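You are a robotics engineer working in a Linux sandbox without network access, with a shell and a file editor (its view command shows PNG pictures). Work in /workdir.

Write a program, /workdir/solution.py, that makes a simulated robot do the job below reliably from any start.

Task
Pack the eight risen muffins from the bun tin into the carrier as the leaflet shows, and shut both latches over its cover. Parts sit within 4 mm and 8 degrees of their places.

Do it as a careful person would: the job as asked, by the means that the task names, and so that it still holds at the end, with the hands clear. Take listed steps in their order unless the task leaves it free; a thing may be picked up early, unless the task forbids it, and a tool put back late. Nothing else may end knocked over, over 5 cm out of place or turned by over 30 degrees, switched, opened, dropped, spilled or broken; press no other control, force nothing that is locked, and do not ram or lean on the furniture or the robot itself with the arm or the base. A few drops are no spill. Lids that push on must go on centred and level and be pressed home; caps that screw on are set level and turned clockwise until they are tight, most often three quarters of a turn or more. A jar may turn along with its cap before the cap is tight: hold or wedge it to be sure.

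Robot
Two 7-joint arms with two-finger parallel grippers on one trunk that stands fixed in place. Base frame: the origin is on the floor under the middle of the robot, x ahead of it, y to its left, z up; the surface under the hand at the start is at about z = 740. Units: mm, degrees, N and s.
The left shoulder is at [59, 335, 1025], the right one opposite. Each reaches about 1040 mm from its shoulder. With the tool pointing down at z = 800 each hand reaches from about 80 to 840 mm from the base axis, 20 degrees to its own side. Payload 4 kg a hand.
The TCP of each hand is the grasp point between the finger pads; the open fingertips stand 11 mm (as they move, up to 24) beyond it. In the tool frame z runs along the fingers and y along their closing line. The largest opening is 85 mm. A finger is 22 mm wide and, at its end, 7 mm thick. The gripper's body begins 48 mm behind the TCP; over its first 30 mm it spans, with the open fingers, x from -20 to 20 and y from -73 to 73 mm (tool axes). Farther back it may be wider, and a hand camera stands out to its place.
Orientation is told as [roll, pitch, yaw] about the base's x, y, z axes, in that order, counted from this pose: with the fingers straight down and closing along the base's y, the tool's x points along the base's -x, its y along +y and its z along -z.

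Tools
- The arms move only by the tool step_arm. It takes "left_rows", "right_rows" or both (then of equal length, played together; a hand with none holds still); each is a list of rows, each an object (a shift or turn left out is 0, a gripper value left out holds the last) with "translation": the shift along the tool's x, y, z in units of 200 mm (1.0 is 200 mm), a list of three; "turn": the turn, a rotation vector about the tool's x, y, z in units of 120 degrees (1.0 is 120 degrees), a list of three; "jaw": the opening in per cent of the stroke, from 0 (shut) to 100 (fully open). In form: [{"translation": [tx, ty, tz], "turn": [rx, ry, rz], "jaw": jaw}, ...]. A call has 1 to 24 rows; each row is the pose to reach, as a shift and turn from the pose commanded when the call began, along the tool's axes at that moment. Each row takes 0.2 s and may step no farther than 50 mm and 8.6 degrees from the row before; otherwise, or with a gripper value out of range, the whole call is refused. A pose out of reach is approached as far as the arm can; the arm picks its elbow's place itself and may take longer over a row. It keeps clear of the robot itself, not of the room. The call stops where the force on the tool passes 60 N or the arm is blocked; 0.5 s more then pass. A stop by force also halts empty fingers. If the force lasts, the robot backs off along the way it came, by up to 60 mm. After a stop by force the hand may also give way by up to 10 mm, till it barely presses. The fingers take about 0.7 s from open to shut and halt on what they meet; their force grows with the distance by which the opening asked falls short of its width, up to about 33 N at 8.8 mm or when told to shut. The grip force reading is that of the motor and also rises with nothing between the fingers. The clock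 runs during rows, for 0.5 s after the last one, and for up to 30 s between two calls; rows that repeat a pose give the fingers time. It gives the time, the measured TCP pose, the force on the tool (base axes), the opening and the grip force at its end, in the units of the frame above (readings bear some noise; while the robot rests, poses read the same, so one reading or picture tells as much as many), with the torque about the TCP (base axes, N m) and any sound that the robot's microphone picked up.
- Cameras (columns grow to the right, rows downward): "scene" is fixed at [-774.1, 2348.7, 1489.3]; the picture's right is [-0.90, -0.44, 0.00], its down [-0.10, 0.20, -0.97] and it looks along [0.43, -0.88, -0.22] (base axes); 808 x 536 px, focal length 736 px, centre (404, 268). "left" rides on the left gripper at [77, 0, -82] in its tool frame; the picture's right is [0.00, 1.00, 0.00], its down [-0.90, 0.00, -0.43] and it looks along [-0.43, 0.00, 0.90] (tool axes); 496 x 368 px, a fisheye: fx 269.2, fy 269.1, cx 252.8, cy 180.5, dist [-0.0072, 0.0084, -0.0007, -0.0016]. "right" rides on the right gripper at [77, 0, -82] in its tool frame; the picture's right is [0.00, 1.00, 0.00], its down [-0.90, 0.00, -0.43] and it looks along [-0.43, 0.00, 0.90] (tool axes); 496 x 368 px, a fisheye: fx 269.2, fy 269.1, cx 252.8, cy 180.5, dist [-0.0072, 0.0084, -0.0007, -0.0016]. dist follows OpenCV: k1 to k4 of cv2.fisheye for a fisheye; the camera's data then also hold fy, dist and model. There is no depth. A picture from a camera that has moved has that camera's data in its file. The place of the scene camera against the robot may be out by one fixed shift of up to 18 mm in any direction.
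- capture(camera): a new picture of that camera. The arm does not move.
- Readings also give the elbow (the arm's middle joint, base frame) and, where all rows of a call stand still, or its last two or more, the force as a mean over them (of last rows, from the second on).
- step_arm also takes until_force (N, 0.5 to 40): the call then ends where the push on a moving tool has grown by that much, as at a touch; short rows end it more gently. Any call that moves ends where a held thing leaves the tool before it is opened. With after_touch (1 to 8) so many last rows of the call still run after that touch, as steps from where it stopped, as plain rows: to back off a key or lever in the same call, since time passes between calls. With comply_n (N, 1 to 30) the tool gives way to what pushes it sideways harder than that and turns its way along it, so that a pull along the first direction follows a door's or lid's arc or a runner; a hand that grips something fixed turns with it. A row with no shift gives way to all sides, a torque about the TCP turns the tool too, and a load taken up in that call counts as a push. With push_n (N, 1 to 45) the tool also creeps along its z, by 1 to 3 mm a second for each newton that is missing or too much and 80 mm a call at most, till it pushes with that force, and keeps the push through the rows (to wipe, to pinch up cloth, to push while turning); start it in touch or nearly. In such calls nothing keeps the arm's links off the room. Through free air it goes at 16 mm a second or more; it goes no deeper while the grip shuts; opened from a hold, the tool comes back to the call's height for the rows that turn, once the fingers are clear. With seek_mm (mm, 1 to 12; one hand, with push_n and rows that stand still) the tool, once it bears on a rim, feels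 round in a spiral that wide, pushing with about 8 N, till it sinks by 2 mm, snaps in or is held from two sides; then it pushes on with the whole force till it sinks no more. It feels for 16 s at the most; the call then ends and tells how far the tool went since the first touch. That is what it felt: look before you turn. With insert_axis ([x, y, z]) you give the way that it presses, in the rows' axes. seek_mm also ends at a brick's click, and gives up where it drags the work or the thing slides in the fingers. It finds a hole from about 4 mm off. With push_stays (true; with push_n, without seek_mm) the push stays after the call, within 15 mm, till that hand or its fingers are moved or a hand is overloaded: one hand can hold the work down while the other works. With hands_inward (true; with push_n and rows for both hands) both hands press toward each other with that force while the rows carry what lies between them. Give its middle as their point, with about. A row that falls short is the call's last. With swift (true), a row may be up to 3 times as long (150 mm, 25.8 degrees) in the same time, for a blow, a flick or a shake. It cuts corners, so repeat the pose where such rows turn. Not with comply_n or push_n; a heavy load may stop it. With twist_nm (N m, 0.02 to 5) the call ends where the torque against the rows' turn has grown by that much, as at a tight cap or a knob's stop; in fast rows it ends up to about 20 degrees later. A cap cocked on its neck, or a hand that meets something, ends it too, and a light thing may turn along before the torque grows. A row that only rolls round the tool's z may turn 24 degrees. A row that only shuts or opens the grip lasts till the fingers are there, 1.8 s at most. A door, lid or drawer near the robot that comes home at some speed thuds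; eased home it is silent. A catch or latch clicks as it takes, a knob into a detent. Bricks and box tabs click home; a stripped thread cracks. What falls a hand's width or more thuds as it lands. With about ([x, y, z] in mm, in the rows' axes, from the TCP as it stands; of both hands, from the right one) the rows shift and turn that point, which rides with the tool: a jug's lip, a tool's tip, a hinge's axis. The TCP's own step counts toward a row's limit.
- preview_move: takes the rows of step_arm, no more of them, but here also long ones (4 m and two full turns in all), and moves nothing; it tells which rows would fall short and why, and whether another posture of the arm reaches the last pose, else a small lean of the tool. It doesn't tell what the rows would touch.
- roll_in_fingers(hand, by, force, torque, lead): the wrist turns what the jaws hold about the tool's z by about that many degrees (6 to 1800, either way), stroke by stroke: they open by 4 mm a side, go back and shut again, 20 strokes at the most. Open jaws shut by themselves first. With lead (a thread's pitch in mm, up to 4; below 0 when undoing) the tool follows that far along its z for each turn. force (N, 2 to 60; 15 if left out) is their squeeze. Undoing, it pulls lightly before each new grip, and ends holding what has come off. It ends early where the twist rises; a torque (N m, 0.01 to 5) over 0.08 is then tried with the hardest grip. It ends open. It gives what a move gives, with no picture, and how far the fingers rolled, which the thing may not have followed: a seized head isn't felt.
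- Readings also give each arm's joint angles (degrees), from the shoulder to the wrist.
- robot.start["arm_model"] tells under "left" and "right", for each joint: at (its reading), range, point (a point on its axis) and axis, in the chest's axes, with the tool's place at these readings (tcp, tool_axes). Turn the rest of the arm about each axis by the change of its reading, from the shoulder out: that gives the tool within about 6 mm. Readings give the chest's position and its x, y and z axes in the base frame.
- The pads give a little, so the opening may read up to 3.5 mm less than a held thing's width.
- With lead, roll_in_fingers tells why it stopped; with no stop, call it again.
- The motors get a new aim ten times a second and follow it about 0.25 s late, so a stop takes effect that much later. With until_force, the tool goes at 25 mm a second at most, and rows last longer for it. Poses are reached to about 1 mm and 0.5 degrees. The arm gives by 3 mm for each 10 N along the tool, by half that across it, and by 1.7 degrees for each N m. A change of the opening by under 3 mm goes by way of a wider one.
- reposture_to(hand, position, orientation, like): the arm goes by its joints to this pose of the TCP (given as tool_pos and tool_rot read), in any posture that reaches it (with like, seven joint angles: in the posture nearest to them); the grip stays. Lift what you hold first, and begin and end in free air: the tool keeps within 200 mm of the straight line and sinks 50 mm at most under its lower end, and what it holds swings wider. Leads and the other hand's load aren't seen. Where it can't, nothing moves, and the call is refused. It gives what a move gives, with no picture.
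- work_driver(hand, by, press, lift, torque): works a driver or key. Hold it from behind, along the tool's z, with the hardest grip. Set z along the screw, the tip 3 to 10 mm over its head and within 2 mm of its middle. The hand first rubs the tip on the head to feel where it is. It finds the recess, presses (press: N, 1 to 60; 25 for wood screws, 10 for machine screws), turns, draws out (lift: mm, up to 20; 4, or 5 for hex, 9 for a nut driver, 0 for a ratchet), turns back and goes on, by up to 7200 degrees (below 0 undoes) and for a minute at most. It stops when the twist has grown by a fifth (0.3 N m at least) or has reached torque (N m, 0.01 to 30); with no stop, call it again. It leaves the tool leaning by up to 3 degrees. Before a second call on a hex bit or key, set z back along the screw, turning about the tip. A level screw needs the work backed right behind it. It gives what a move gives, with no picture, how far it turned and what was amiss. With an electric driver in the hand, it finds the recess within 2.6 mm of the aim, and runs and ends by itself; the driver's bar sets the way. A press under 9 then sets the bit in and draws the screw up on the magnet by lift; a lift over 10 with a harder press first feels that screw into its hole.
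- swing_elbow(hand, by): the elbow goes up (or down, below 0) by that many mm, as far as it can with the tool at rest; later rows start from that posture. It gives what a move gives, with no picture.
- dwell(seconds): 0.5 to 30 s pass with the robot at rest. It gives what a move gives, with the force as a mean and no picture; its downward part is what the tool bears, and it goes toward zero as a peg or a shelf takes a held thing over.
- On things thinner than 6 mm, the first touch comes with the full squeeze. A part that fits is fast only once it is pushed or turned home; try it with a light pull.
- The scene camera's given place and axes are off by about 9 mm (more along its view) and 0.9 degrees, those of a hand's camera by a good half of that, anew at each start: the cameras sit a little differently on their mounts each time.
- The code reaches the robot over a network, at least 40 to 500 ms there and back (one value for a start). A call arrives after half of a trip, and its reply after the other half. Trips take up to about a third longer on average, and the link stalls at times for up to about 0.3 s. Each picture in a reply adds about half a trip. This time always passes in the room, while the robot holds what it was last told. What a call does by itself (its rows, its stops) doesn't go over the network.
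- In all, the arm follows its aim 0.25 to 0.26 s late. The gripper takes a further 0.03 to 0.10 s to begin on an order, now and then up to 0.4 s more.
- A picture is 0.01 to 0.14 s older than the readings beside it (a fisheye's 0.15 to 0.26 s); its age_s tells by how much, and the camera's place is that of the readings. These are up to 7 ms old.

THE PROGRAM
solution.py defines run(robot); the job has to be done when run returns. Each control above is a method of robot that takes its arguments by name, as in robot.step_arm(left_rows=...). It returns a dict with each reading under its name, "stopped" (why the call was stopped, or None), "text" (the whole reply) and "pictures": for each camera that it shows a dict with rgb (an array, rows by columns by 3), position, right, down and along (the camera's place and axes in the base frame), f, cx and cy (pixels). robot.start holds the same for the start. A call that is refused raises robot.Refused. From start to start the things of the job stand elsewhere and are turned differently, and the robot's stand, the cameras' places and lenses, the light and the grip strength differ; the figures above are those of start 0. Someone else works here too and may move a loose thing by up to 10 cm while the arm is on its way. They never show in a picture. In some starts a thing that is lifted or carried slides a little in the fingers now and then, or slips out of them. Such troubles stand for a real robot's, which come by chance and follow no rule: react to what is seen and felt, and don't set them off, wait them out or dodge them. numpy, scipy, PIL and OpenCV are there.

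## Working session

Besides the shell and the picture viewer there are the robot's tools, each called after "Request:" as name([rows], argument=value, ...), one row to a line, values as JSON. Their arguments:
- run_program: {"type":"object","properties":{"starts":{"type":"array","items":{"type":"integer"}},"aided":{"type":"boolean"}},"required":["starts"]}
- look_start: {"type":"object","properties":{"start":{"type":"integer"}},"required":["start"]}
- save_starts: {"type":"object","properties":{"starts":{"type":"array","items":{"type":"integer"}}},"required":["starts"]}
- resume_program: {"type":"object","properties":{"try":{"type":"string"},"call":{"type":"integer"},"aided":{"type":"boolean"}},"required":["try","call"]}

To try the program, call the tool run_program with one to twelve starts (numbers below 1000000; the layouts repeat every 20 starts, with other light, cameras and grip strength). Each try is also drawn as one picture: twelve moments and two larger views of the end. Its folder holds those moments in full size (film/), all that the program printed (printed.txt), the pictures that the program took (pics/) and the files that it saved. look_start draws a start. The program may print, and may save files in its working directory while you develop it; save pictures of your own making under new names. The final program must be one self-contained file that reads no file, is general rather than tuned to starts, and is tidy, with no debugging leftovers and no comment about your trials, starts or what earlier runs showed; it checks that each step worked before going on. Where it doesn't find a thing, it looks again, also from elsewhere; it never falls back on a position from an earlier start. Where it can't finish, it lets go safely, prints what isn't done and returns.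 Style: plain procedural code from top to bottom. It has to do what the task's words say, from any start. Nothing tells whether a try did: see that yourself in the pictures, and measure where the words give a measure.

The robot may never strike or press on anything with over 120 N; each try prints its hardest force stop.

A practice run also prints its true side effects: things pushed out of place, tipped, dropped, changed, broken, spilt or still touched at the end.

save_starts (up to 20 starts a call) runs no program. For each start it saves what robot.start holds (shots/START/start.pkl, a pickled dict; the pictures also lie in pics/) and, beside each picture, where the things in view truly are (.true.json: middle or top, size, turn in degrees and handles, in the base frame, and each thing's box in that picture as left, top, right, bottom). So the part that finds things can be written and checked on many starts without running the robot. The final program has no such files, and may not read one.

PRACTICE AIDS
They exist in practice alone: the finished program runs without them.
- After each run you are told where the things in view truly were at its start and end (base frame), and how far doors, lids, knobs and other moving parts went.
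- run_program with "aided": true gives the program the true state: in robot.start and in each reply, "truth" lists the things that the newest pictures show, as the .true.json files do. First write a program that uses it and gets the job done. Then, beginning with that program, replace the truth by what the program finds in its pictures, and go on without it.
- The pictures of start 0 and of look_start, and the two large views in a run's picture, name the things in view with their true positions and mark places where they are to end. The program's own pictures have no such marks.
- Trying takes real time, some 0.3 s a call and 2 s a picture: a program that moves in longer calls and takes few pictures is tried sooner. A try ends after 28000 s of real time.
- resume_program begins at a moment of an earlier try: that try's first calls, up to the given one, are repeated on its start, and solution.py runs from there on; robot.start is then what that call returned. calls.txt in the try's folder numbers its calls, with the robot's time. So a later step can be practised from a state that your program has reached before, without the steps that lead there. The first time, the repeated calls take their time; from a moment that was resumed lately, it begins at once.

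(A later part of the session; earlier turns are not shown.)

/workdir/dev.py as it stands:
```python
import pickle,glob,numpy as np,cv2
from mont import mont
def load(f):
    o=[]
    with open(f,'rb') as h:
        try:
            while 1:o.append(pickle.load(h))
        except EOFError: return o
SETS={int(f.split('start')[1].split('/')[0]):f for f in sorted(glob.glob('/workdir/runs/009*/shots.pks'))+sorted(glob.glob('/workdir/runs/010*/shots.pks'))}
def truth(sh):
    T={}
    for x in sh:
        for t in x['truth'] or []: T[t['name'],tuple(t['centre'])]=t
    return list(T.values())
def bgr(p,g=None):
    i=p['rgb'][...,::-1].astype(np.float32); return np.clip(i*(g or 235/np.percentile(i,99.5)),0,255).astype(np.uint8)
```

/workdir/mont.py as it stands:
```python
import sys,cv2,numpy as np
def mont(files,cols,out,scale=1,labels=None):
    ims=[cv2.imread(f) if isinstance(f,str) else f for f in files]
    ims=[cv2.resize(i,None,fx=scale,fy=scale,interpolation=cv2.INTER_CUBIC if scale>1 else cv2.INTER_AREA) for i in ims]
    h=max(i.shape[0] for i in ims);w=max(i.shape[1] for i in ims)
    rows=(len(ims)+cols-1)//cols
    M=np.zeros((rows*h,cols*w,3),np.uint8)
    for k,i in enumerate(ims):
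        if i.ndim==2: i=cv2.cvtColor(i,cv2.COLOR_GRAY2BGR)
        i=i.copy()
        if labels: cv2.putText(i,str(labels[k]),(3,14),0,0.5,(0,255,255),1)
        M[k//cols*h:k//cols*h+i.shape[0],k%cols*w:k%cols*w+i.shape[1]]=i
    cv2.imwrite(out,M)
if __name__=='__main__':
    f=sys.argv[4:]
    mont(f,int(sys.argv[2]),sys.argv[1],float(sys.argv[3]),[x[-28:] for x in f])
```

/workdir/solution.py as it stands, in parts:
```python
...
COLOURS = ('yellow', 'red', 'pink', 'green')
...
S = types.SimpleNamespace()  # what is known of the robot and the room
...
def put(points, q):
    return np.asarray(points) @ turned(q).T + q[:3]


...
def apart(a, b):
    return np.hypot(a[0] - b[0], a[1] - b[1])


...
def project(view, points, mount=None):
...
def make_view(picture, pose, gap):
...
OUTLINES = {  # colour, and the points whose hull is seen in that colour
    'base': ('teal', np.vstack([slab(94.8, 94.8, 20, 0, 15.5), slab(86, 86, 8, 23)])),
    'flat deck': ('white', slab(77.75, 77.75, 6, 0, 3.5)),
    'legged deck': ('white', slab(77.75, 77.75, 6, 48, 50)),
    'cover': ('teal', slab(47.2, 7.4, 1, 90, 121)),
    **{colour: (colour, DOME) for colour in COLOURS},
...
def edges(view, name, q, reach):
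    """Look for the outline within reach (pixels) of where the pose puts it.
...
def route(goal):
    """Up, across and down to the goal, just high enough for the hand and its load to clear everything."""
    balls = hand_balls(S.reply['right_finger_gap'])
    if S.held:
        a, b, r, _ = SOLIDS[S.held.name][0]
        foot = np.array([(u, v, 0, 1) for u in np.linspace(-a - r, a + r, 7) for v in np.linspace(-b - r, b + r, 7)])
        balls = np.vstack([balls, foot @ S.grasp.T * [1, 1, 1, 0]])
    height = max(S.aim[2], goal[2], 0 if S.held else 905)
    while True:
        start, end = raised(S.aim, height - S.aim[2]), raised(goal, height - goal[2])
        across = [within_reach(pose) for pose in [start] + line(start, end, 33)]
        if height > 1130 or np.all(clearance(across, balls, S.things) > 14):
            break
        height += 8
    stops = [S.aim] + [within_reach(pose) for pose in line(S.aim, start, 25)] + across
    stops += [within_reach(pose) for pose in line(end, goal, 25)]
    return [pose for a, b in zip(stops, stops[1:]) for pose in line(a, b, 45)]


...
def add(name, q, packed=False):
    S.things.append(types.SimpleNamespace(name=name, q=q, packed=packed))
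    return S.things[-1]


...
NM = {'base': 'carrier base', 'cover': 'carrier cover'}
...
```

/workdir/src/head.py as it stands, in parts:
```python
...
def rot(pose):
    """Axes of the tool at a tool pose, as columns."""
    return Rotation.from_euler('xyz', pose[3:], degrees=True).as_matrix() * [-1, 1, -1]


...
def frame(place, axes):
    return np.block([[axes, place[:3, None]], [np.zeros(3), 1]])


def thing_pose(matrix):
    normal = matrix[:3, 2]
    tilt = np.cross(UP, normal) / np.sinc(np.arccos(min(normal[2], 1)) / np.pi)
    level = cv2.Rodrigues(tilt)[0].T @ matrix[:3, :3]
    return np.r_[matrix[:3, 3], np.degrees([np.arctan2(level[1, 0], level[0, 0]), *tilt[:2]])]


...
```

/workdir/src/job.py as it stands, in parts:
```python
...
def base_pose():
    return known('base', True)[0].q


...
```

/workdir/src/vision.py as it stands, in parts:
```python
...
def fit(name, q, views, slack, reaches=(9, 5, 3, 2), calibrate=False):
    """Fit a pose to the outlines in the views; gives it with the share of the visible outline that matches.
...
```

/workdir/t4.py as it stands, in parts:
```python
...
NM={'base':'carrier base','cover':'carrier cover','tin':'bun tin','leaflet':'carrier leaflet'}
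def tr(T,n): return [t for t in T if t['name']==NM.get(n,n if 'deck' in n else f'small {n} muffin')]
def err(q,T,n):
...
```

Request:
run_program(starts=[0,1,7,8], aided=true)

```text
start 0: the program ran to its end; ended at 1454 s after 806 calls; force stops 0; side effects: none; picture: runs/014_start0/film.png
truly, at the start (base frame, mm): carrier base middle [439.0, -152.0, 751.0], turned 81.0 degrees; flat deck middle [280.0, -431.0, 756.0], turned -91.0 degrees; legged deck middle [479.0, -392.0, 779.0], turned -86.0 degrees; small red muffin middle [297.0, 115.0, 759.0], turned -35.0 degrees; small yellow muffin middle [247.0, 286.0, 756.0], turned 131.0 degrees; small red muffin middle [271.0, -271.0, 756.0], turned 150.0 degrees; small yellow muffin middle [443.0, 115.0, 759.0], turned 106.0 degrees; small green muffin middle [604.0, 178.0, 756.0], turned -168.0 degrees; small pink muffin middle [277.0, -62.0, 756.0], turned -160.0 degrees; small green muffin middle [527.0, 59.0, 756.0], turned -77.0 degrees; small pink muffin middle [455.0, 277.0, 756.0], turned 122.0 degrees; carrier cover middle [421.0, -671.0, 801.0], turned 131.0 degrees; sunken muffin middle [370.0, 115.0, 755.0], turned 12.0 degrees; bun tin middle [370.0, 115.0, 748.0], turned -90.0 degrees; carrier left latch middle [421.0, -265.0, 755.0], turned to 65.0 degrees (shut 0.0, open 65.0); carrier leaflet middle [705.0, -110.0, 873.0], turned -95.0 degrees
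truly, at the end (base frame, mm): carrier base middle [432.0, -157.0, 751.0], turned 83.0 degrees; flat deck middle [433.0, -157.0, 760.0], turned -8.0 degrees; legged deck middle [432.0, -157.0, 786.0], turned -8.0 degrees; small red muffin middle [466.0, -203.0, 763.0], turned -42.0 degrees; small yellow muffin middle [477.0, -125.0, 763.0], turned 78.0 degrees; small red muffin middle [399.0, -114.0, 763.0], turned 151.0 degrees; small yellow muffin middle [388.0, -192.0, 763.0], turned 97.0 degrees; small green muffin middle [603.0, 185.0, 756.0], turned -165.0 degrees; small pink muffin middle [390.0, -189.0, 812.0], turned 179.0 degrees; small green muffin middle [398.0, -113.0, 812.0], turned -67.0 degrees; small pink muffin middle [475.0, -124.0, 812.0], turned 76.0 degrees; carrier cover middle [421.0, -671.0, 801.0], turned 131.0 degrees; folded blue t-shirt middle [542.0, 521.0, 771.0], turned -89.0 degrees; folded navy t-shirt middle [545.0, 525.0, 750.0], turned -91.0 degrees
truly, parts that move: carrier left latch turns from 0 (shut) to 65 (open) degrees: 65 at the start, 65 to 65 on the way, 65 at the end; carrier right latch turns from 0 (shut) to 65 (open) degrees: 65 at the start, 65 to 65 on the way, 65 at the end
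Stopped (could not seat: green). Not done: upper muffins, cover, latches.

start 1: the program ran to its end; ended at 1653 s after 1034 calls; force stops 0; side effects: none; picture: runs/014_start1/film.png
truly, at the start (base frame, mm): carrier base middle [496.0, -193.0, 751.0], turned -174.0 degrees; flat deck middle [344.0, -443.0, 756.0], turned -89.0 degrees; legged deck middle [559.0, -439.0, 779.0], turned -84.0 degrees; small red muffin middle [317.0, -235.0, 756.0], turned -114.0 degrees; small yellow muffin middle [420.0, 138.0, 759.0], turned 40.0 degrees; small red muffin middle [493.0, -8.0, 759.0], turned 31.0 degrees; small yellow muffin middle [328.0, 254.0, 756.0], turned 82.0 degrees; small green muffin middle [347.0, 138.0, 759.0], turned -7.0 degrees; small pink muffin middle [444.0, 237.0, 756.0], turned -89.0 degrees; small green muffin middle [420.0, -8.0, 759.0], turned 125.0 degrees; small pink muffin middle [570.0, 131.0, 756.0], turned -109.0 degrees; carrier cover middle [415.0, -723.0, 801.0], turned 15.0 degrees; sunken muffin middle [420.0, 65.0, 755.0], turned 12.0 degrees; bun tin middle [420.0, 65.0, 748.0], turned -90.0 degrees; carrier right latch middle [382.0, -205.0, 755.0], turned to 65.0 degrees (shut 0.0, open 65.0); carrier left latch middle [610.0, -181.0, 755.0], turned to 65.0 degrees (shut 0.0, open 65.0)
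truly, at the end (base frame, mm): carrier base middle [497.0, -191.0, 751.0], turned -174.0 degrees; flat deck middle [497.0, -190.0, 760.0], turned -84.0 degrees; legged deck middle [498.0, -189.0, 786.0], turned -84.0 degrees; small red muffin middle [532.0, -146.0, 763.0], turned -108.0 degrees; small yellow muffin middle [454.0, -154.0, 763.0], turned 46.0 degrees; small red muffin middle [462.0, -233.0, 763.0], turned 39.0 degrees; small yellow muffin middle [541.0, -224.0, 763.0], turned 27.0 degrees; small green muffin middle [464.0, -231.0, 812.0], turned -49.0 degrees; small pink muffin middle [542.0, -223.0, 812.0], turned -120.0 degrees; small green muffin middle [534.0, -146.0, 812.0], turned 103.0 degrees; small pink muffin middle [454.0, -154.0, 812.0], turned -72.0 degrees; carrier cover middle [417.0, -719.0, 801.0], turned 18.0 degrees
truly, parts that move: carrier right latch turns from 0 (shut) to 65 (open) degrees: 65 at the start, 65 to 65 on the way, 65 at the end; carrier left latch turns from 0 (shut) to 65 (open) degrees: 65 at the start, 65 to 65 on the way, 65 at the end
Stopped (could not seat: cover). Not done: cover, latches.

start 7: the program ran to its end; ended at 858 s after 467 calls; force stops 0; side effects: none; picture: runs/014_start7/film.png
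truly, at the start (base frame, mm): carrier base middle [349.0, -271.0, 751.0], turned 18.0 degrees; flat deck middle [311.0, -511.0, 756.0], turned -92.0 degrees; legged deck middle [488.0, -504.0, 779.0], turned -93.0 degrees; small red muffin middle [483.0, 184.0, 756.0], turned -83.0 degrees; small yellow muffin middle [535.0, -46.0, 756.0], turned 79.0 degrees; small red muffin middle [443.0, -58.0, 759.0], turned 31.0 degrees; small yellow muffin middle [403.0, 208.0, 756.0], turned -176.0 degrees; small green muffin middle [311.0, 167.0, 756.0], turned 60.0 degrees; small pink muffin middle [297.0, -58.0, 759.0], turned 78.0 degrees; small green muffin middle [370.0, -58.0, 759.0], turned 125.0 degrees; small pink muffin middle [638.0, 17.0, 756.0], turned 7.0 degrees; carrier cover middle [417.0, -746.0, 801.0], turned 114.0 degrees; carrier right latch middle [458.0, -236.0, 755.0], turned to 65.0 degrees (shut 0.0, open 65.0); carrier leaflet middle [712.0, -377.0, 873.0], turned -89.0 degrees; sunken muffin middle [370.0, 15.0, 755.0], turned 12.0 degrees; bun tin middle [370.0, 15.0, 748.0], turned -90.0 degrees
truly, at the end (base frame, mm): carrier base middle [349.0, -281.0, 751.0], turned 16.0 degrees; flat deck middle [349.0, -281.0, 760.0], turned -74.0 degrees; legged deck middle [350.0, -281.0, 786.0], turned -74.0 degrees; small red muffin middle [322.0, -328.0, 763.0], turned -155.0 degrees; small yellow muffin middle [300.0, -255.0, 763.0], turned 94.0 degrees; small red muffin middle [377.0, -232.0, 763.0], turned 47.0 degrees; small yellow muffin middle [397.0, -309.0, 763.0], turned 141.0 degrees; small green muffin middle [311.0, 167.0, 756.0], turned 60.0 degrees; small pink muffin middle [297.0, -58.0, 759.0], turned 78.0 degrees; small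 green muffin middle [370.0, -58.0, 759.0], turned 125.0 degrees; small pink muffin middle [638.0, 17.0, 756.0], turned 7.0 degrees; carrier cover middle [417.0, -746.0, 801.0], turned 114.0 degrees; carrier right latch middle [459.0, -249.0, 755.0], turned to 65.0 degrees (shut 0.0, open 65.0); carrier left latch middle [238.0, -312.0, 755.0], turned to 65.0 degrees (shut 0.0, open 65.0); carrier leaflet middle [712.0, -377.0, 873.0], turned -89.0 degrees; sunken muffin middle [370.0, 15.0, 755.0], turned 12.0 degrees
truly, parts that move: carrier right latch turns from 0 (shut) to 65 (open) degrees: 65 at the start, 65 to 65 on the way, 65 at the end; carrier left latch turns from 0 (shut) to 65 (open) degrees: 65 at the start, 65 to 65 on the way, 65 at the end
Stopped (the carrier is lost from sight). Not done: legged deck, upper muffins, cover, latches.

start 8: the program ran to its end; ended at 1180 s after 627 calls; force stops 0; side effects: none; picture: runs/014_start8/film.png
truly, at the start (base frame, mm): carrier base middle [490.0, -117.0, 751.0], turned -96.0 degrees; flat deck middle [353.0, -359.0, 756.0], turned -9.0 degrees; legged deck middle [560.0, -353.0, 779.0], turned -102.0 degrees; small red muffin middle [347.0, 165.0, 759.0], turned -35.0 degrees; small yellow muffin middle [549.0, 329.0, 756.0], turned -145.0 degrees; small red muffin middle [316.0, -23.0, 756.0], turned -173.0 degrees; small yellow muffin middle [493.0, 165.0, 759.0], turned 106.0 degrees; small green muffin middle [347.0, 238.0, 759.0], turned -7.0 degrees; small pink muffin middle [327.0, 346.0, 756.0], turned 22.0 degrees; small green muffin middle [420.0, 92.0, 759.0], turned 125.0 degrees; small pink muffin middle [674.0, 183.0, 756.0], turned 159.0 degrees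; carrier cover middle [503.0, -636.0, 801.0], turned -165.0 degrees; carrier right latch middle [479.0, -231.0, 755.0], turned to 65.0 degrees (shut 0.0, open 65.0); carrier left latch middle [501.0, -3.0, 755.0], turned to 65.0 degrees (shut 0.0, open 65.0); carrier leaflet middle [765.0, -108.0, 873.0], turned -90.0 degrees; sunken muffin middle [420.0, 165.0, 755.0], turned 12.0 degrees
truly, at the end (base frame, mm): carrier base middle [491.0, -115.0, 751.0], turned -96.0 degrees; flat deck middle [492.0, -114.0, 760.0], turned -7.0 degrees; legged deck middle [493.0, -114.0, 786.0], turned -97.0 degrees; small red muffin middle [528.0, -157.0, 763.0], turned -41.0 degrees; small yellow muffin middle [536.0, -79.0, 763.0], turned 179.0 degrees; small red muffin middle [457.0, -70.0, 763.0], turned 165.0 degrees; small yellow muffin middle [450.0, -147.0, 763.0], turned 98.0 degrees; small green muffin middle [528.0, -159.0, 812.0], turned -42.0 degrees; small pink muffin middle [537.0, -79.0, 812.0], turned -15.0 degrees; small green muffin middle [459.0, -70.0, 812.0], turned 103.0 degrees; small pink muffin middle [448.0, -149.0, 812.0], turned -176.0 degrees; carrier cover middle [502.0, -641.0, 801.0], turned -164.0 degrees; folded blue t-shirt middle [592.0, 571.0, 771.0], turned -89.0 degrees
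truly, parts that move: carrier right latch turns from 0 (shut) to 65 (open) degrees: 65 at the start, 65 to 65 on the way, 65 at the end; carrier left latch turns from 0 (shut) to 65 (open) degrees: 65 at the start, 65 to 65 on the way, 65 at the end
Stopped (could not seat: cover). Not done: cover, latches.
```

```bash
cd /workdir; cut -c1-130 runs/014_start0/log.txt | grep -v "truth\|things" | sed -n 2,130p
```

```text
  86.5 #11 pick flat deck (-5, np.float64(-179.99999999999997)) [ 0.1  0.1 -0.  -0.  -0.6 -0. ] 0.88
  96.6 #12 grasp [0.2 0.1 0.4] [-0.  -0.1 -0.1] 0.85
  96.6 #12 track base [-0.1 -0.1  0. ] 0.90
 100.6 #13 grasp [ 0.2  0.  -0.3] [-0.   0.2 -0.1] 0.70
 100.6 #13 track base [-0.2  0.  -0. ] 0.93
 103.2 #13   descent [ 2.  -1.4 -1.4  0.1  0.1 -0.2]
 104.5 #13   descent [-1.8  0.4  0.9 -0.2 -0.2 -0.1]
 106.6 #13   descent [ 0.7 -0.8 -0.2  0.1  0.   0.3]
 109.0 #13 touch flat deck [-0.  -0.2  0.1  0.2  0.1 -0.3] [0.6, 0.2, 0.0]
 122.0 #15 track base [-0.   0.5  0.1] 0.92
 122.0 #15 inspect flat deck [ 0.3 -0.5  0.3 -0.3  0.  -0.2] 0.87 True
 131.0 #17 pick yellow (0, np.float64(-135.0)) [0.3 0.1 1.  0.  0.  0. ] 0.93
 140.5 #18 grasp [-2.4 -0.1  1. ] [-0.  -0.1  0.2] 0.50
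 140.5 #18 track base [-0.2  0.1 -0. ] 0.96
 145.2 #19 grasp [ 3.   0.  -0.9] [-0.  -0.1  0.2] 0.49
 145.2 #19 track base [ 0.6 -0.2  0.2] 0.79
 148.0 #19   descent [-0.1  0.5  0.9  0.1 -0.3  0.4]
 149.6 #19   descent [-0.2 -0.3 -1.  -0.4 -0.2 -0.2]
 150.9 #19   descent [ 0.4 -0.9 -0.3  0.2  0.3 -0.2]
 153.3 #19 touch yellow [-0.6 -0.5  0.3  0.2  0.2 -0.1] [-0.8, 0.7, 0.4]
 166.4 #21 pick yellow (0, np.float64(-90.0)) [-0.1 -0.3 -0.8  0.   0.   0. ] 0.96
 177.4 #22 grasp [-3.4  0.1  3.1] [ 0.   0.1 -0.1] 0.42
 177.4 #22 track base [-0.1 -0.5 -0.2] 0.90
 181.9 #23 grasp [ 6.4 -0.1 -5.6] [ 0.  -0.1  0.2] 0.52
 181.9 #23 track base [-0.1  0.1 -0. ] 0.84
 185.7 #23   descent [ 0.3 -0.2 -1.4  0.1  0.1  0.3]
 186.8 #23   descent [-0.9  0.3  0.   0.1  0.1  0.3]
 188.3 #23   descent [ 0.1 -0.2 -0.6 -0.4  0.2 -0.2]
 190.3 #23 touch yellow [ 0.2 -0.6  2.8 -0.  -0.4 -0.2] [-0.3, -0.4, -0.3]
 202.9 #25 pick red (-10, np.float64(-165.0)) [ 0.7 -0.   0.6  0.   0.   0. ] 0.67
 211.7 #26 grasp [-2.9  0.3  3. ] [-0.   0.5 -0.7] 0.73
 211.7 #26 track base [-0.6 -0.2 -0. ] 0.68
 216.1 #27 grasp [ 8.9 -0.3 -8.1] [ 0.  -0.8  1.1] 0.55
 216.1 #27 track base [ 0.3 -0.   0.6] 0.62
 220.9 #27 touch red [-0.4  1.1 12.2 -0.1 -0.3  0.5] [0.1, -0.8, 0.6]
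 224.5 #28 grasp [-8.9 -0.1  8.5] [-0.   0.3 -0.4] 0.70
 224.5 #28 track base [-0.5  0.6 -0.5] 0.57
 229.6 #29 grasp [ 9.4  0.  -9. ] [-0.  -0.5  0.7] 0.42
 229.6 #29 track base [ 0.6 -0.5  0.5] 0.54
 234.6 #29 touch red [ 1.3  0.6 12.6 -0.  -0.2 -0. ] [-1.5, -0.1, 0.3]
 238.2 #30 grasp [-9.8 -0.   8.7] [-0.   0.3 -0.4] 0.72
 238.2 #30 track base [-0.3  0.6 -0.5] 0.66
 243.2 #31 grasp [ 0.2  0.  -0.2] [-0.   0.3 -0.4] 0.57
 243.2 #31 track base [ 0.2 -0.6  0.5] 0.62
 245.7 #31   descent [-0.8  0.1 -0.2  0.4  0.2  0.4]
 247.0 #31   descent [-0.4  1.  -0.4 -0.2 -0.2 -0. ]
 248.6 #31   descent [ 1.1 -1.1  1.2 -0.1  0.3 -0.1]
 249.7 #31 touch red [ 2.9  0.5  6.8 -0.1  0.3 -0.1] [0.5, -1.0, -0.3]
 253.6 #32 grasp [0.4 0.5 0.6] [-0.   0.2 -0.3] 0.72
 253.6 #32 track base [-0.2  0.1 -0.6] 0.68
 258.0 #33 grasp [ 6.5  0.2 -6.1] [ 0.  -0.3  0.4] 0.40
 258.0 #33 track base [ 0.3 -0.2  0.5] 0.53
 262.0 #33   descent [ 0.5 -0.4  1.7 -0.1 -0.2 -0.1]
 263.9 #33 touch red [-1.2 -1.5  9.9 -0.   0.3 -0.1] [0.7, 0.0, 0.4]
 267.5 #34 grasp [-6.5  0.   5.4] [-0.  0. -0.] 0.73
 267.5 #34 track base [-0.9 -0.  -0.3] 0.68
 272.4 #35 grasp [ 7.4 -0.1 -7.1] [ 0.  -0.3  0.5] 0.43
 272.4 #35 track base [0.2 0.  0.4] 0.59
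 276.6 #35   descent [ 1.2  0.1 -0.3  0.1  0.2 -0.1]
 277.9 #35   descent [ 0.1 -1.1 -0.6 -0.  -0.1  0.5]
 279.4 #35   descent [-0.6  0.8  0.7 -0.  -0.1 -0.2]
 281.0 #35 touch red [ 1.8 -1.5  4.6 -0.  -0.1 -0.2] [0.0, 0.3, 1.3]
 284.9 #36 grasp [-7.7 -0.   7. ] [-0.   0.3 -0.4] 0.72
 284.9 #36 track base [-1.2 -1.2  0. ] 0.65
 289.7 #37 grasp [ 8.  -0.  -6.8] [ 0.  -0.4  0.5] 0.47
 289.7 #37 track base [ 0.6 -0.1  0.6] 0.57
 293.8 #37   descent [ 0.3 -0.  -0.5  0.1  0.1 -0.2]
 295.4 #37 touch red [-1.   1.9 10.8  0.1  0.1 -0.2] [-0.7, 0.1, -0.4]
 317.0 #39 track base [-1.   1.  -0.4] 0.93
 317.0 #39 inspect yellow [-1.9 -1.2 -0.2  0.   1.2  0.1] 0.89 True
 317.0 #39 inspect yellow [-1.7 -1.2  0.4  0.  -1.   0.8] 0.96 True
 366.4 #47 pick red (-10, np.float64(-150.0)) [ 0.4 -0.1  0.4  0.   0.   0. ] 0.74
 375.5 #48 grasp [-2.8  0.3  2.8] [ 0.   0.4 -0.5] 0.76
 375.5 #48 track base [-0.3 -0.6 -0. ] 0.71
 380.1 #49 grasp [ 7.1  0.1 -7.2] [ 0.  -0.5  0.6] 0.54
 380.1 #49 track base [-0.4 -1.   0.3] 0.55
 384.6 #49   descent [ 0.3  0.2 -0.7  0.  -0.3  0.1]
 385.7 #49   descent [ 0.4 -0.1  1.4  0.1  0.2  0. ]
 387.6 #49 touch red [-0.4 -0.1  6.9  0.1  0.2  0. ] [0.4, 0.8, 0.1]
 391.4 #50 grasp [-7.7  0.1  3.1] [-0.  -0.1  0.2] 0.39
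 391.4 #50 track base [-2.7 -0.2  0.3] 0.69
 396.4 #51 grasp [ 9.   0.1 -7.1] [-0.  -0.5  0.7] 0.38
 396.4 #51 track base [ 0.2 -0.1  0.4] 0.61
 400.2 #51 touch red [ 1.8  1.8 14.2 -0.4 -0.6  0.1] [-0.3, 0.3, 0.7]
 403.9 #52 grasp [-8.9  0.   6.7] [ 0.   0.3 -0.4] 0.33
 403.9 #52 track base [-0.1  0.3 -0.3] 0.69
 408.7 #53 grasp [ 4.9  0.1 -4.6] [-0.  -0.1  0.2] 0.20
 408.7 #53 track base [ 0.5 -0.2  0. ] 0.73
 411.3 #53 touch red [ 1.1  0.4 13.6  0.2 -0.2  0. ] [1.2, -0.6, -0.6]
 414.9 #54 grasp [-9.4 -0.1  7.2] [ 0.   0.1 -0.2] 0.37
 414.9 #54 track base [-0.7  0.3 -0.1] 0.70
 419.8 #55 grasp [ 7.7  0.4 -5.6] [ 0.  -0.3  0.5] 0.45
 419.8 #55 track base [ 0.4 -0.3  0.2] 0.60
 424.3 #55 touch red [ 0.  -1.1 12.3  0.  -0.2  0. ] [0.1, -0.8, 0.3]
 427.9 #56 grasp [-8.1 -0.2  5.6] [ 0.   0.1 -0.1] 0.42
 427.9 #56 track base [-0.5  0.1 -0.2] 0.72
 432.8 #57 grasp [ 9.   0.4 -6.3] [-0.  -0.4  0.6] 0.41
 432.8 #57 track base [ 0.4 -0.2  0.4] 0.64
 437.0 #57   descent [ 0.9  1.2 -0.1  0.1 -0.2  0. ]
 438.6 #57 touch red [ 1.7 -0.6 11.4 -0.1 -0.   0. ] [0.6, -0.7, 1.4]
 442.2 #58 grasp [-8.8 -0.1  4.8] [ 0.   0.3 -0.5] 0.31
 442.2 #58 track base [-1.1  0.1 -0.2] 0.69
 446.9 #59 grasp [ 5.9 -0.2 -5.6] [-0. -0.  0.] 0.18
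 446.9 #59 track base [ 0.5 -0.1  0. ] 0.74
 449.2 #59 touch red [-0.5  1.1 14.2 -0.1 -0.   0. ] [0.3, -0.5, 0.2]
 469.5 #61 track base [ 0.2  0.3 -0.1] 0.71
 469.5 #61 inspect yellow [-2.2 -1.4 -0.5  0.   0.9  0.7] 0.73 True
 469.5 #61 inspect yellow [-1.7 -0.7  1.   0.  -0.6  0.6] 0.77 True
 479.6 #61 straighten [ 21.  57. -61.  35.  33.  88.  47. 476.] [ 37.  48.   8.  37. -26.  87.  67. 480.]
 523.3 #69 pick red (-10, np.float64(-150.0)) [ 0.1  0.  -0.2  0.   0.   0. ] 0.75
 532.3 #70 grasp [-3.   0.2  3.2] [ 0.   0.4 -0.6] 0.75
 532.3 #70 track base [-0.6 -0.5 -0.1] 0.71
 536.9 #71 grasp [ 6.5  0.2 -6.1] [ 0.  -0.5  0.6] 0.54
 536.9 #71 track base [-0.  -0.4  0.5] 0.58
 541.0 #71   descent [ 0.3 -0.2 -0.1 -0.  -0.1  0.1]
 542.3 #71   descent [-0.4  0.8 -0.3 -0.  -0.2  0.1]
 543.9 #71   descent [ 0.3 -0.3  1.2 -0.  -0.1  0.1]
 545.8 #71 touch red [-0.1 -1.5  2.6 -0.  -0.1  0.1] [0.3, -0.2, 0.4]
 557.1 #73 pick red (0, np.float64(-135.0)) [ 0.6 -0.1  0.6  0.   0.   0. ] 0.90
 566.7 #74 grasp [-3.6  0.3  2.7] [-0. -0.  0.] 0.50
 566.7 #74 track base [-1.4 -1.3  0.1] 0.94
 571.4 #75 grasp [ 6.5 -0.3 -4.8] [ 0.   0.3 -0.3] 0.45
 571.4 #75 track base [-0.3  0.1  0. ] 0.81
 575.3 #75   descent [ 0.4 -0.  -0.9 -0.2 -0.1  0.3]
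 576.5 #75   descent [-0.3 -0.3  0.5  0.3 -0.2 -0.2]
 578.2 #75   descent [-0.3  0.5 -0.1 -0.2 -0.1 -0.2]
 580.0 #75 touch red [-0.1  1.2  2.5 -0.2 -0.1 -0.2] [0.6, 0.7, 0.0]
 591.7 #77 track base [ 0.2  0.3 -0. ] 0.92
 591.7 #77 inspect yellow [-1.7 -1.4 -1.8  0.   1.4 -0.6] 0.92 True
```

```bash
cd /workdir; cat > t9.py <<'E'
from dev import *
import sys
exec(open('solution.py').read()); log=lambda *a:None
def state(x):
    S.mount,S.gain,S.things,S.held,S.grasp,S.truth=[x[k] for k in ('mount','gain','things','held','grasp','truth')]; S.aim=x['pose']; S.reply={'time_s':0,'right_finger_gap':x['gap']}
    return make_view(x['pic'],x['pose'],x['gap'])
def tq(x,n,near=None):
    T=[t for t in x['truth'] if t['name']==NM.get(n,n if 'deck' in n else f'small {n} muffin')]
    t=min(T,key=lambda t:apart(x['pose'] if near is None else near,t['centre']))
    return np.r_[t['centre'][:2],t['centre'][2]-{'cover':61,'flat deck':16,'legged deck':39,'base':11.5}.get(n,16.3),t['yaw'],0,0],t
def draw(v,n,q,half=None,sc=1,reach=3):
    pts,px,nm,_=edges(v,n,q,reach); c=project(v,put(OUTLINES[n][1].mean(0),q)); im=bgr(v)
    M=np.array([[sc,0,sc*(half-c[0])],[0,sc,sc*(half-c[1])]]) if half else np.eye(3)[:2]*sc
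    im=cv2.warpAffine(im,M,(int(2*half*sc),)*2 if half else (int(496*sc),int(368*sc)),flags=cv2.INTER_CUBIC)
    for p in px[::2]: cv2.circle(im,tuple((M@[*p,1]).round().astype(int)),1,(0,255,255),-1)
    for p in project(v,put(pts,q))[1::2] if len(pts) else []: cv2.circle(im,tuple((M@[*p,1]).round().astype(int)),1,(255,0,0),-1)
    return im
def shots(r,s): return load(f'/workdir/runs/{r}_start{s}/shots.pks')
E
python - <<'E'
exec(open('/workdir/t9.py').read())
ims=[];lab=[]
for s in (0,1,7,8):
    sh=shots('014',s); seen=set()
    for k,x in enumerate(sh):
        if x['held'] and x['held'].name in COLOURS and not sh[k-1]['held'] and x['held'].name not in seen and s in (0,8):
            n=x['held'].name; seen.add(n)
            for j in (k,k+1):
                v=state(sh[j]); q,t=tq(sh[j],n); ims.append(draw(v,n+' in case',q,85,2.2,5)); lab.append(f'{s}/{j} {t["tilt"]}')
mont(ims[:16],4,'v/a.png',1,lab)
print(t)
E
for s in 1 7 8; do echo == $s; grep descent runs/014_start$s/log.txt | tr -d '[]' | awk '{for(i=4;i<7;i++){q[i]+=$i*$i};n++}END{print sqrt(q[4]/n),sqrt(q[5]/n),sqrt(q[6]/n)}'; done;  grep -v "descent\|truth\|things" runs/014_start7/log.txt | tail -22 | cut -c1-120; grep -A14 "pick cover" runs/014_start8/log.txt | head -24| cut -c1-120
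```

```text
{'name': 'small green muffin', 'centre': [459.0, -68.0, 831.0], 'size': [54.0, 54.0, 33.0], 'yaw': 104.0, 'tilt': 0, 'foot_top_z': [815.0, 848.0]}
== 1
0.522813 0.490825 0.475458
== 7
0.426907 0.409268 0.438463
== 8
0.557674 0.510882 0.565685
 746.4 #91 track base [ 0.2  0.3 -0. ] 0.91
 754.6 #91 touch red [-1.6  0.6 -0.6  0.  -0.   0. ] [-0.8, 0.1, -0.6]
 770.4 #93 track base [-0.1  0.2 -0.1] 0.90
 770.4 #93 inspect yellow [-1.4 -1.2 -0.8  0.  -1.6 -0.6] 0.97 True
 770.4 #93 inspect yellow [ 0.6 -1.4 -0.1  0.   0.6 -0.3] 0.94 True
 770.4 #93 inspect red [ 0.4 -0.2 -0.6  0.   1.8  0.4] 0.81 True
 770.4 #93 inspect red [0.2 3.4 0.4 0.  0.1 0.4] 0.87 True
 778.5 #95 pick legged deck (0, np.float64(-183.0)) [ 0.  -0.6 -0.5  0.1 -0.4 -0.1] 0.99
 787.8 #96 grasp [0.3 0.7 0.4] [ 0.  -0.4  0.1] 0.92
 787.8 #96 track base [ 0.2 -0.4  0.1] 0.91
 792.2 #97 grasp [-0.1 -0.4  0.1] [0.1 0.2 0. ] 0.97
 792.2 #97 track base [-0.1 -0.  -0.1] 0.94
 799.8 #97 touch legged deck [ 0.7  0.3 -0.3  0.2 -0.2 -0.1] [0.3, 0.3, -0.1]
 812.6 #99 track base [ 0.2  0.2 -0. ] 0.48
 812.6 #99 refind [ 348.8 -280.8  740.    16.1    0.     0. ] 0.48
 824.5 #101 track base [-0.   0.6  0.1] 0.44
 824.5 #101 refind [ 348.6 -280.5  740.    16.2    0.     0. ] 0.44
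 838.6 #103 track base [ 0.2  0.2 -0. ] 0.35
 838.6 #103 refind [ 348.9 -280.8  740.    16.     0.     0. ] 0.35
 850.2 #103 straighten [ 51. -13.  51. 116.  -1.  74. 101. 846.] [-20.  -6.  -6. 115. -12.  76. 118. 850.]
 855.5 #105 track base [-0.3  0.5  0. ] 0.45
 855.5 #105 refind [ 348.3 -280.5  740.    16.1    0.     0. ] 0.45
 489.7 #61 pick cover (0, np.float64(-164.99999999999997)) [ 3.4  0.2  1.1  0.1  0.1 -1.8] 0.85
 489.7 #61    truth cover [1.  0.4 0. ] 0.47 tilt 0 0.00
 502.1 #62 grasp [ 1.4  0.3 -0.8] [ 0.   0.7 -0.1] 0.86
 502.1 #62    truth cover [ 1.6 -0.1 -0.6] -0.43 tilt 0 0.91
 502.1 #62 track legged deck [-0.3 -0.  -0. ] 0.75
 509.1 #63 grasp [ 1.5  0.3 -0.8] [ 0.   0.8 -0.1] 0.87
 509.1 #63    truth cover [ 2.   0.2 -1.6] 0.47 tilt 1 0.60
 509.1 #63 track legged deck [-0.  -0.1  0. ] 0.31
 515.8 #65 track legged deck [ 0.1 -0.4  0.2] 0.47
 515.8 #65 refind [ 492.9 -114.7  746.7   83.7    0.     0. ] 0.33
 541.2 #67 track legged deck [ 0.  -0.   0.1] 0.92
 541.2 #67 inspect rejects cover [492.2 -26.3 754.3  -6.5   3.2   0.3] 0.27
 579.1 #73 things base(492,-114) flat(492,-114) yell(537,-78) yell(450,-147) red(528,-156) red(457,-69) legg(492,-114) p
 590.2 #75 pick cover (0, np.float64(-164.99999999999997)) [ 1.4 -1.2 -0.5  0.1 -0.4 -0.9] 0.85
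 590.2 #75    truth cover [1.2 0.9 0. ] 0.38 tilt 0 0.00
 602.6 #76 grasp [ 0.8  0.3 -0.8] [ 0.   0.6 -0.1] 0.93
 602.6 #76    truth cover [ 1.2  0.2 -0.8] -0.32 tilt 0 0.64
 602.6 #76 track legged deck [ 0.2 -0.   0.1] 0.70
 609.0 #77 grasp [ 1.1 -0.1 -0.4] [ 0.   0.4 -0. ] 0.91
 609.0 #77    truth cover [ 1.8  0.5 -0.8] -0.21 tilt 1 0.62
 609.0 #77 track legged deck [ 0.   0.2 -0.2] 0.31
 615.7 #79 track legged deck [ 0.1  0.2 -0.1] 0.42
 615.7 #79 refind [ 493.2 -114.2  746.7   83.5    0.     0. ] 0.27
 641.3 #81 track legged deck [-0.   0.  -0.1] 0.92
```

View /workdir/v/a.png

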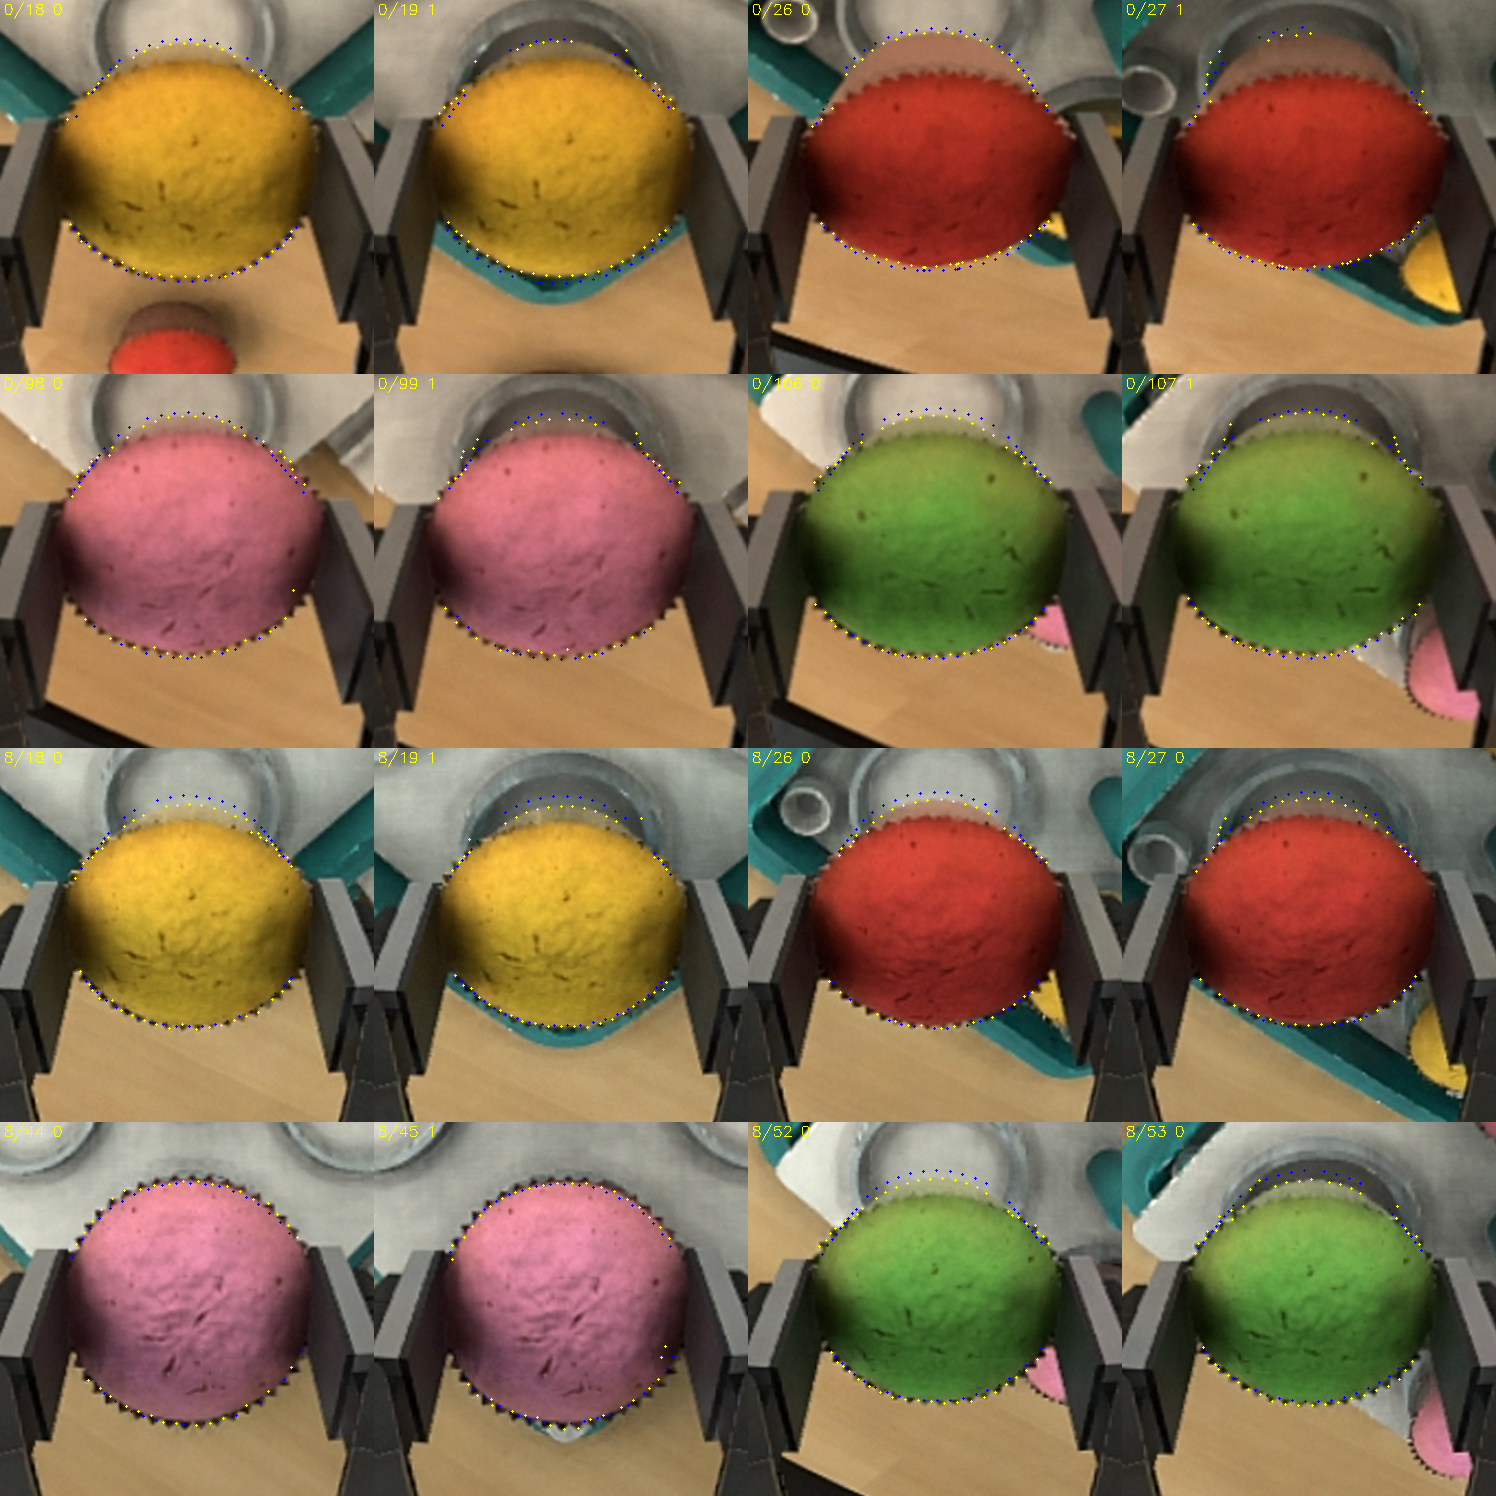

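```bash
cd /workdir; python - <<'E'
exec(open('/workdir/t9.py').read())
for s in (0,1,7,8):
    sh=shots('014',s); o=[];E=[]
    for k,x in enumerate(sh):
        if x['held']:
            n=x['held'].name; v=state(x); q,t=tq(x,n); R=rot(x['pose'])
            if not sh[k-1]['held']: g0=x['grasp']; o.append([f'{k}{n[:3]}'])
            q0=thing_pose(frame(x['pose'],R)@g0)
            d=(q-q0)[:3]@R
            if len(o[-1])<3 or np.abs(d).max()>2.5: o[-1].append('%.0f,%.0f/%d'%(d[0],d[2],t['tilt']))
            if n in COLOURS:
                sl=np.zeros((6,3)); sl[:3]=R*[0.5,0.4,4]
                f,sup=fit(n,q0,[v],sl,(9,5,3,2)); E.append([COLOURS.index(n),*((f-q0)[:3]@R),sup,*d])
    print(s,' | '.join(' '.join(a[:5]) for a in o)); E=np.array(E)
    for c in range(4):
        e=E[E[:,0]==c,1:]
        if len(e): print('   ',COLOURS[c],len(e),np.round(e.mean(0),2).tolist(),np.round(e.std(0),2).tolist())
E
grep -v "descent\|truth\|things\|grasp\|track" runs/014_start0/log.txt | tail -22 | cut -c1-120
```

```text
0 12fla -0,1/0 -0,0/0 | 18yel -1,0/0 -1,-1/1 | 22yel -1,-1/0 -0,0/0 | 26red -1,-0/0 -0,-0/1 | 48red -1,-1/0 -1,-0/1 -3,-0/11 -3,-0/14 | 70red -1,-0/0 -1,0/1 | 74red -1,-1/0 -1,-1/0 | 90leg -1,-0/0 -1,1/1 | 98pin -1,-0/0 -1,0/1 | 102pin -1,-0/0 -1,-0/1 | 106gre -1,-0/0 -2,-0/1 | 140pin -0,-3/1 -0,-2/1 | 174gre -2,3/1 -1,4/2 -1,4/2 -1,4/2
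    yellow 4 [0.29, 0.02, 0.04, 0.61, -0.91, -0.01, -0.28] [0.23, 0.07, 0.36, 0.12, 0.29, 0.16, 0.34]
    red 28 [0.24, 0.02, -0.26, 0.55, -1.19, 0.07, -0.25] [0.25, 0.14, 3.14, 0.2, 0.82, 0.25, 0.34]
    pink 6 [0.13, -0.02, -0.54, 0.51, -0.7, 0.05, -0.85] [0.08, 0.13, 0.78, 0.15, 0.48, 0.33, 1.02]
    green 20 [0.49, 0.17, 1.37, 0.64, -1.33, 0.16, 2.98] [0.19, 0.22, 0.94, 0.07, 0.35, 0.29, 1.12]
1 12fla 0,-0/0 -0,-1/0 | 18yel 0,-0/0 -0,-0/0 | 22yel -0,0/0 -1,0/0 | 26red -0,-0/0 -1,-1/0 | 30red -1,-0/0 -1,-0/0 | 36leg -0,0/0 -0,0/0 | 48pin 0,0/0 0,-0/2 | 52pin -1,-1/0 -1,-0/1 | 56gre -0,0/0 -0,-1/0 | 60gre -1,-0/0 -0,-0/0 | 66gre -1,3/1 -1,3/1 -2,3/1 -1,3/1 | 88pin -0,-3/1 0,-3/2 | 94gre -1,3/2 -1,36/0 -1,3/1 -1,3/1 | 110cov -0,-0/0 -0,0/0 | 144cov -0,-0/0 -1,-1/0 | 162cov -0,0/0 -1,-0/0 | 188cov -0,0/0 -1,-0/0 | 222cov -1,0/0 -1,0/0 | 252cov -0,0/0 1,0/0 | 278cov -1,-1/0 -2,0/1
    yellow 4 [0.16, 0.16, -0.28, 0.61, -0.3, -0.1, -0.05] [0.33, 0.14, 0.43, 0.1, 0.43, 0.42, 0.11]
    red 4 [0.32, 0.12, -0.52, 0.58, -0.54, -0.06, -0.3] [0.16, 0.11, 0.19, 0.07, 0.15, 0.34, 0.14]
    pink 6 [0.34, -0.04, -1.41, 0.54, -0.09, 0.15, -1.22] [0.25, 0.12, 0.93, 0.04, 0.51, 0.26, 1.25]
    green 28 [0.23, -0.08, 1.98, 0.49, -0.8, 0.07, 3.65] [0.18, 0.09, 2.04, 0.15, 0.43, 0.38, 6.35]
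7 12fla 1,-0/0 0,-0/0 | 18yel -0,-0/0 -1,-1/1 | 22yel 0,-0/0 0,-1/0 | 44yel 0,0/0 1,-0/0 | 54red 0,-0/0 -0,-0/1 | 58red -1,-0/1 -0,-0/1 | 80red 1,-0/0 0,-1/0 | 96leg 1,-0/0 0,-1/1
    yellow 22 [0.11, 0.28, 0.08, 0.52, 0.14, 0.04, -0.28] [0.2, 0.12, 0.42, 0.13, 0.46, 0.34, 0.33]
    red 26 [0.25, 0.08, -0.35, 0.6, -0.02, -0.03, -0.34] [0.32, 0.07, 0.55, 0.06, 0.36, 0.25, 0.31]
8 12fla 0,0/0 1,0/0 | 18yel 0,-1/0 0,0/1 | 22yel 1,0/0 1,0/1 | 26red 0,-1/0 1,-1/0 | 30red -1,-0/0 -1,0/0 | 36leg -1,-0/0 -0,-0/1 | 44pin -0,-1/0 -0,0/1 | 48pin 0,-1/0 0,-0/1 | 52gre -0,0/0 0,0/0 | 56gre -0,0/0 1,0/0 | 62cov -1,-0/0 0,0/1 | 76cov -1,-0/0 -0,-0/1 | 90cov -0,-0/0 0,0/1 | 104cov -1,-0/0 -0,-0/1 | 118cov -2,-1/0 -1,0/1 | 132cov -1,0/0 -0,0/1 | 146cov -1,0/0 0,1/1
    yellow 4 [0.21, 0.33, -0.18, 0.7, 0.37, -0.07, 0.03] [0.19, 0.05, 0.58, 0.08, 0.22, 0.31, 0.3]
    red 4 [0.36, 0.14, -0.22, 0.62, -0.09, 0.11, -0.45] [0.32, 0.05, 0.27, 0.08, 0.51, 0.1, 0.59]
    pink 4 [0.05, 0.13, -0.27, 0.59, 0.05, -0.22, -0.32] [0.21, 0.13, 0.71, 0.15, 0.19, 0.07, 0.27]
    green 4 [0.67, 0.14, -0.92, 0.58, 0.09, -0.03, 0.2] [0.12, 0.08, 0.39, 0.09, 0.42, 0.03, 0.07]
1093.5 #145 inspect pink [-1.6 -2.   1.2  0.   0.4 -1.5] 0.71 True
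1093.5 #145 inspect pink [ 1.5  0.2 -1.8  0.  -1.5  1.7] 0.81 True
1093.5 #145 inspect green [-1.  -1.7  1.6  0.   0.1  1.5] 0.62 True
1109.2 #146 straighten [  68.   13.   24.   93.   -6.   53.    3. 1105.] [  12.   19.  -51.   91.   24.   56.  -23. 1109
1146.2 #151 straighten [  28.   67.  -60.   38.   53.   76.    0. 1142.] [  43.   58.    6.   41.  -11.   68.   22. 1146
1148.3 #153 pick green (15, np.float64(-120.0)) [-0.1  1.   3.8  0.   0.   0. ] 0.79
1168.3 #155 inspect pink [-1.9 -1.5  1.7  0.   1.  -0.9] 0.70 True
1168.3 #155 inspect pink [ 1.5  0.4 -1.   0.  -1.9  2.2] 0.91 True
1168.3 #155 inspect green [-0.5 -1.6  2.4  0.   1.9  1.6] 0.68 True
1218.8 #161 straighten [  27.   67.  -59.   38.   53.   76.    0. 1215.] [  43.   58.    5.   41.  -10.   68.   22. 1219
1220.9 #163 pick green (15, np.float64(-120.0)) [0.4 2.1 4.3 0.  0.  0. ] 0.69
1227.5 #163 stop stopped in row 3 (right hand): the held thing left the tool; the commanded pose is now the measured one
1241.2 #165 inspect pink [-1.7 -1.6  1.6  0.   0.8 -1.3] 0.74 True
1241.2 #165 inspect pink [ 1.5  0.5 -1.2  0.  -1.5  2. ] 0.90 True
1241.2 #165 inspect green [-0.1 -1.9  3.   0.   0.5  1.5] 0.64 False
1294.5 #173 pick green (0, np.float64(-60.0)) [-1.2  2.   2.   0.   0.   0. ] 0.65
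1315.2 #175 touch green [ 1.1  0.1  3.7  0.3 -0.  -0.1] [-0.4, 1.0, 0.1]
1378.3 #189 touch green [1.  1.8 3.  0.3 0.3 0.2] [-0.7, -0.9, 1.0]
1393.8 #191 touch green [-1.2 -2.3  3.6  0.2  0.1 -0.3] [0.0, -0.8, 1.0]
1415.1 #193 inspect pink [-1.  -2.  -0.1  0.   0.5 -2.4] 0.80 True
1415.1 #193 inspect pink [ 1.4  0.7 -1.7  0.  -1.3  1.9] 0.86 True
1415.1 #193 inspect green [ 0.6 -1.6  2.2  0.   1.7  1.2] 0.61 True
```

```bash
cd /workdir; python - <<'E'
exec(open('/workdir/t9.py').read())
ims=[];lab=[]
sh=shots('014',0)
for k,n in [(152,'green'),(153,'green'),(139,'pink'),(105,'green')]:
    v=state(sh[k]); q,t=tq(sh[k],n); ims.append(draw(v,n,q,65,3.5,4)); lab.append(k)
for k in (164,165):
    v=state(sh[k]); c=project(v,np.r_[base_pose()[:2],815]).astype(int); im=bgr(v); ims.append(cv2.resize(im[max(c[1]-114,0):c[1]+114,c[0]-114:c[0]+114],None,fx=2,fy=2,interpolation=cv2.INTER_CUBIC)); lab.append(k)
    for t in sh[k]['truth']:
        if 'green' in t['name'] and t['centre'][2]>800: ims.append(draw(v,'green',tq(sh[k],'green',np.array(t['centre']))[0],45,5,4)); lab.append(k)
sh=shots('014',1)
for k,n in [(64,'green'),(65,'green'),(86,'pink'),(87,'pink')]:
    v=state(sh[k]); q,t=tq(sh[k],n); ims.append(draw(v,n,q,65,3.5,4)); lab.append(k)
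mont(ims,4,'v/a.png',1,lab)
E
```

```text
(no output)
```

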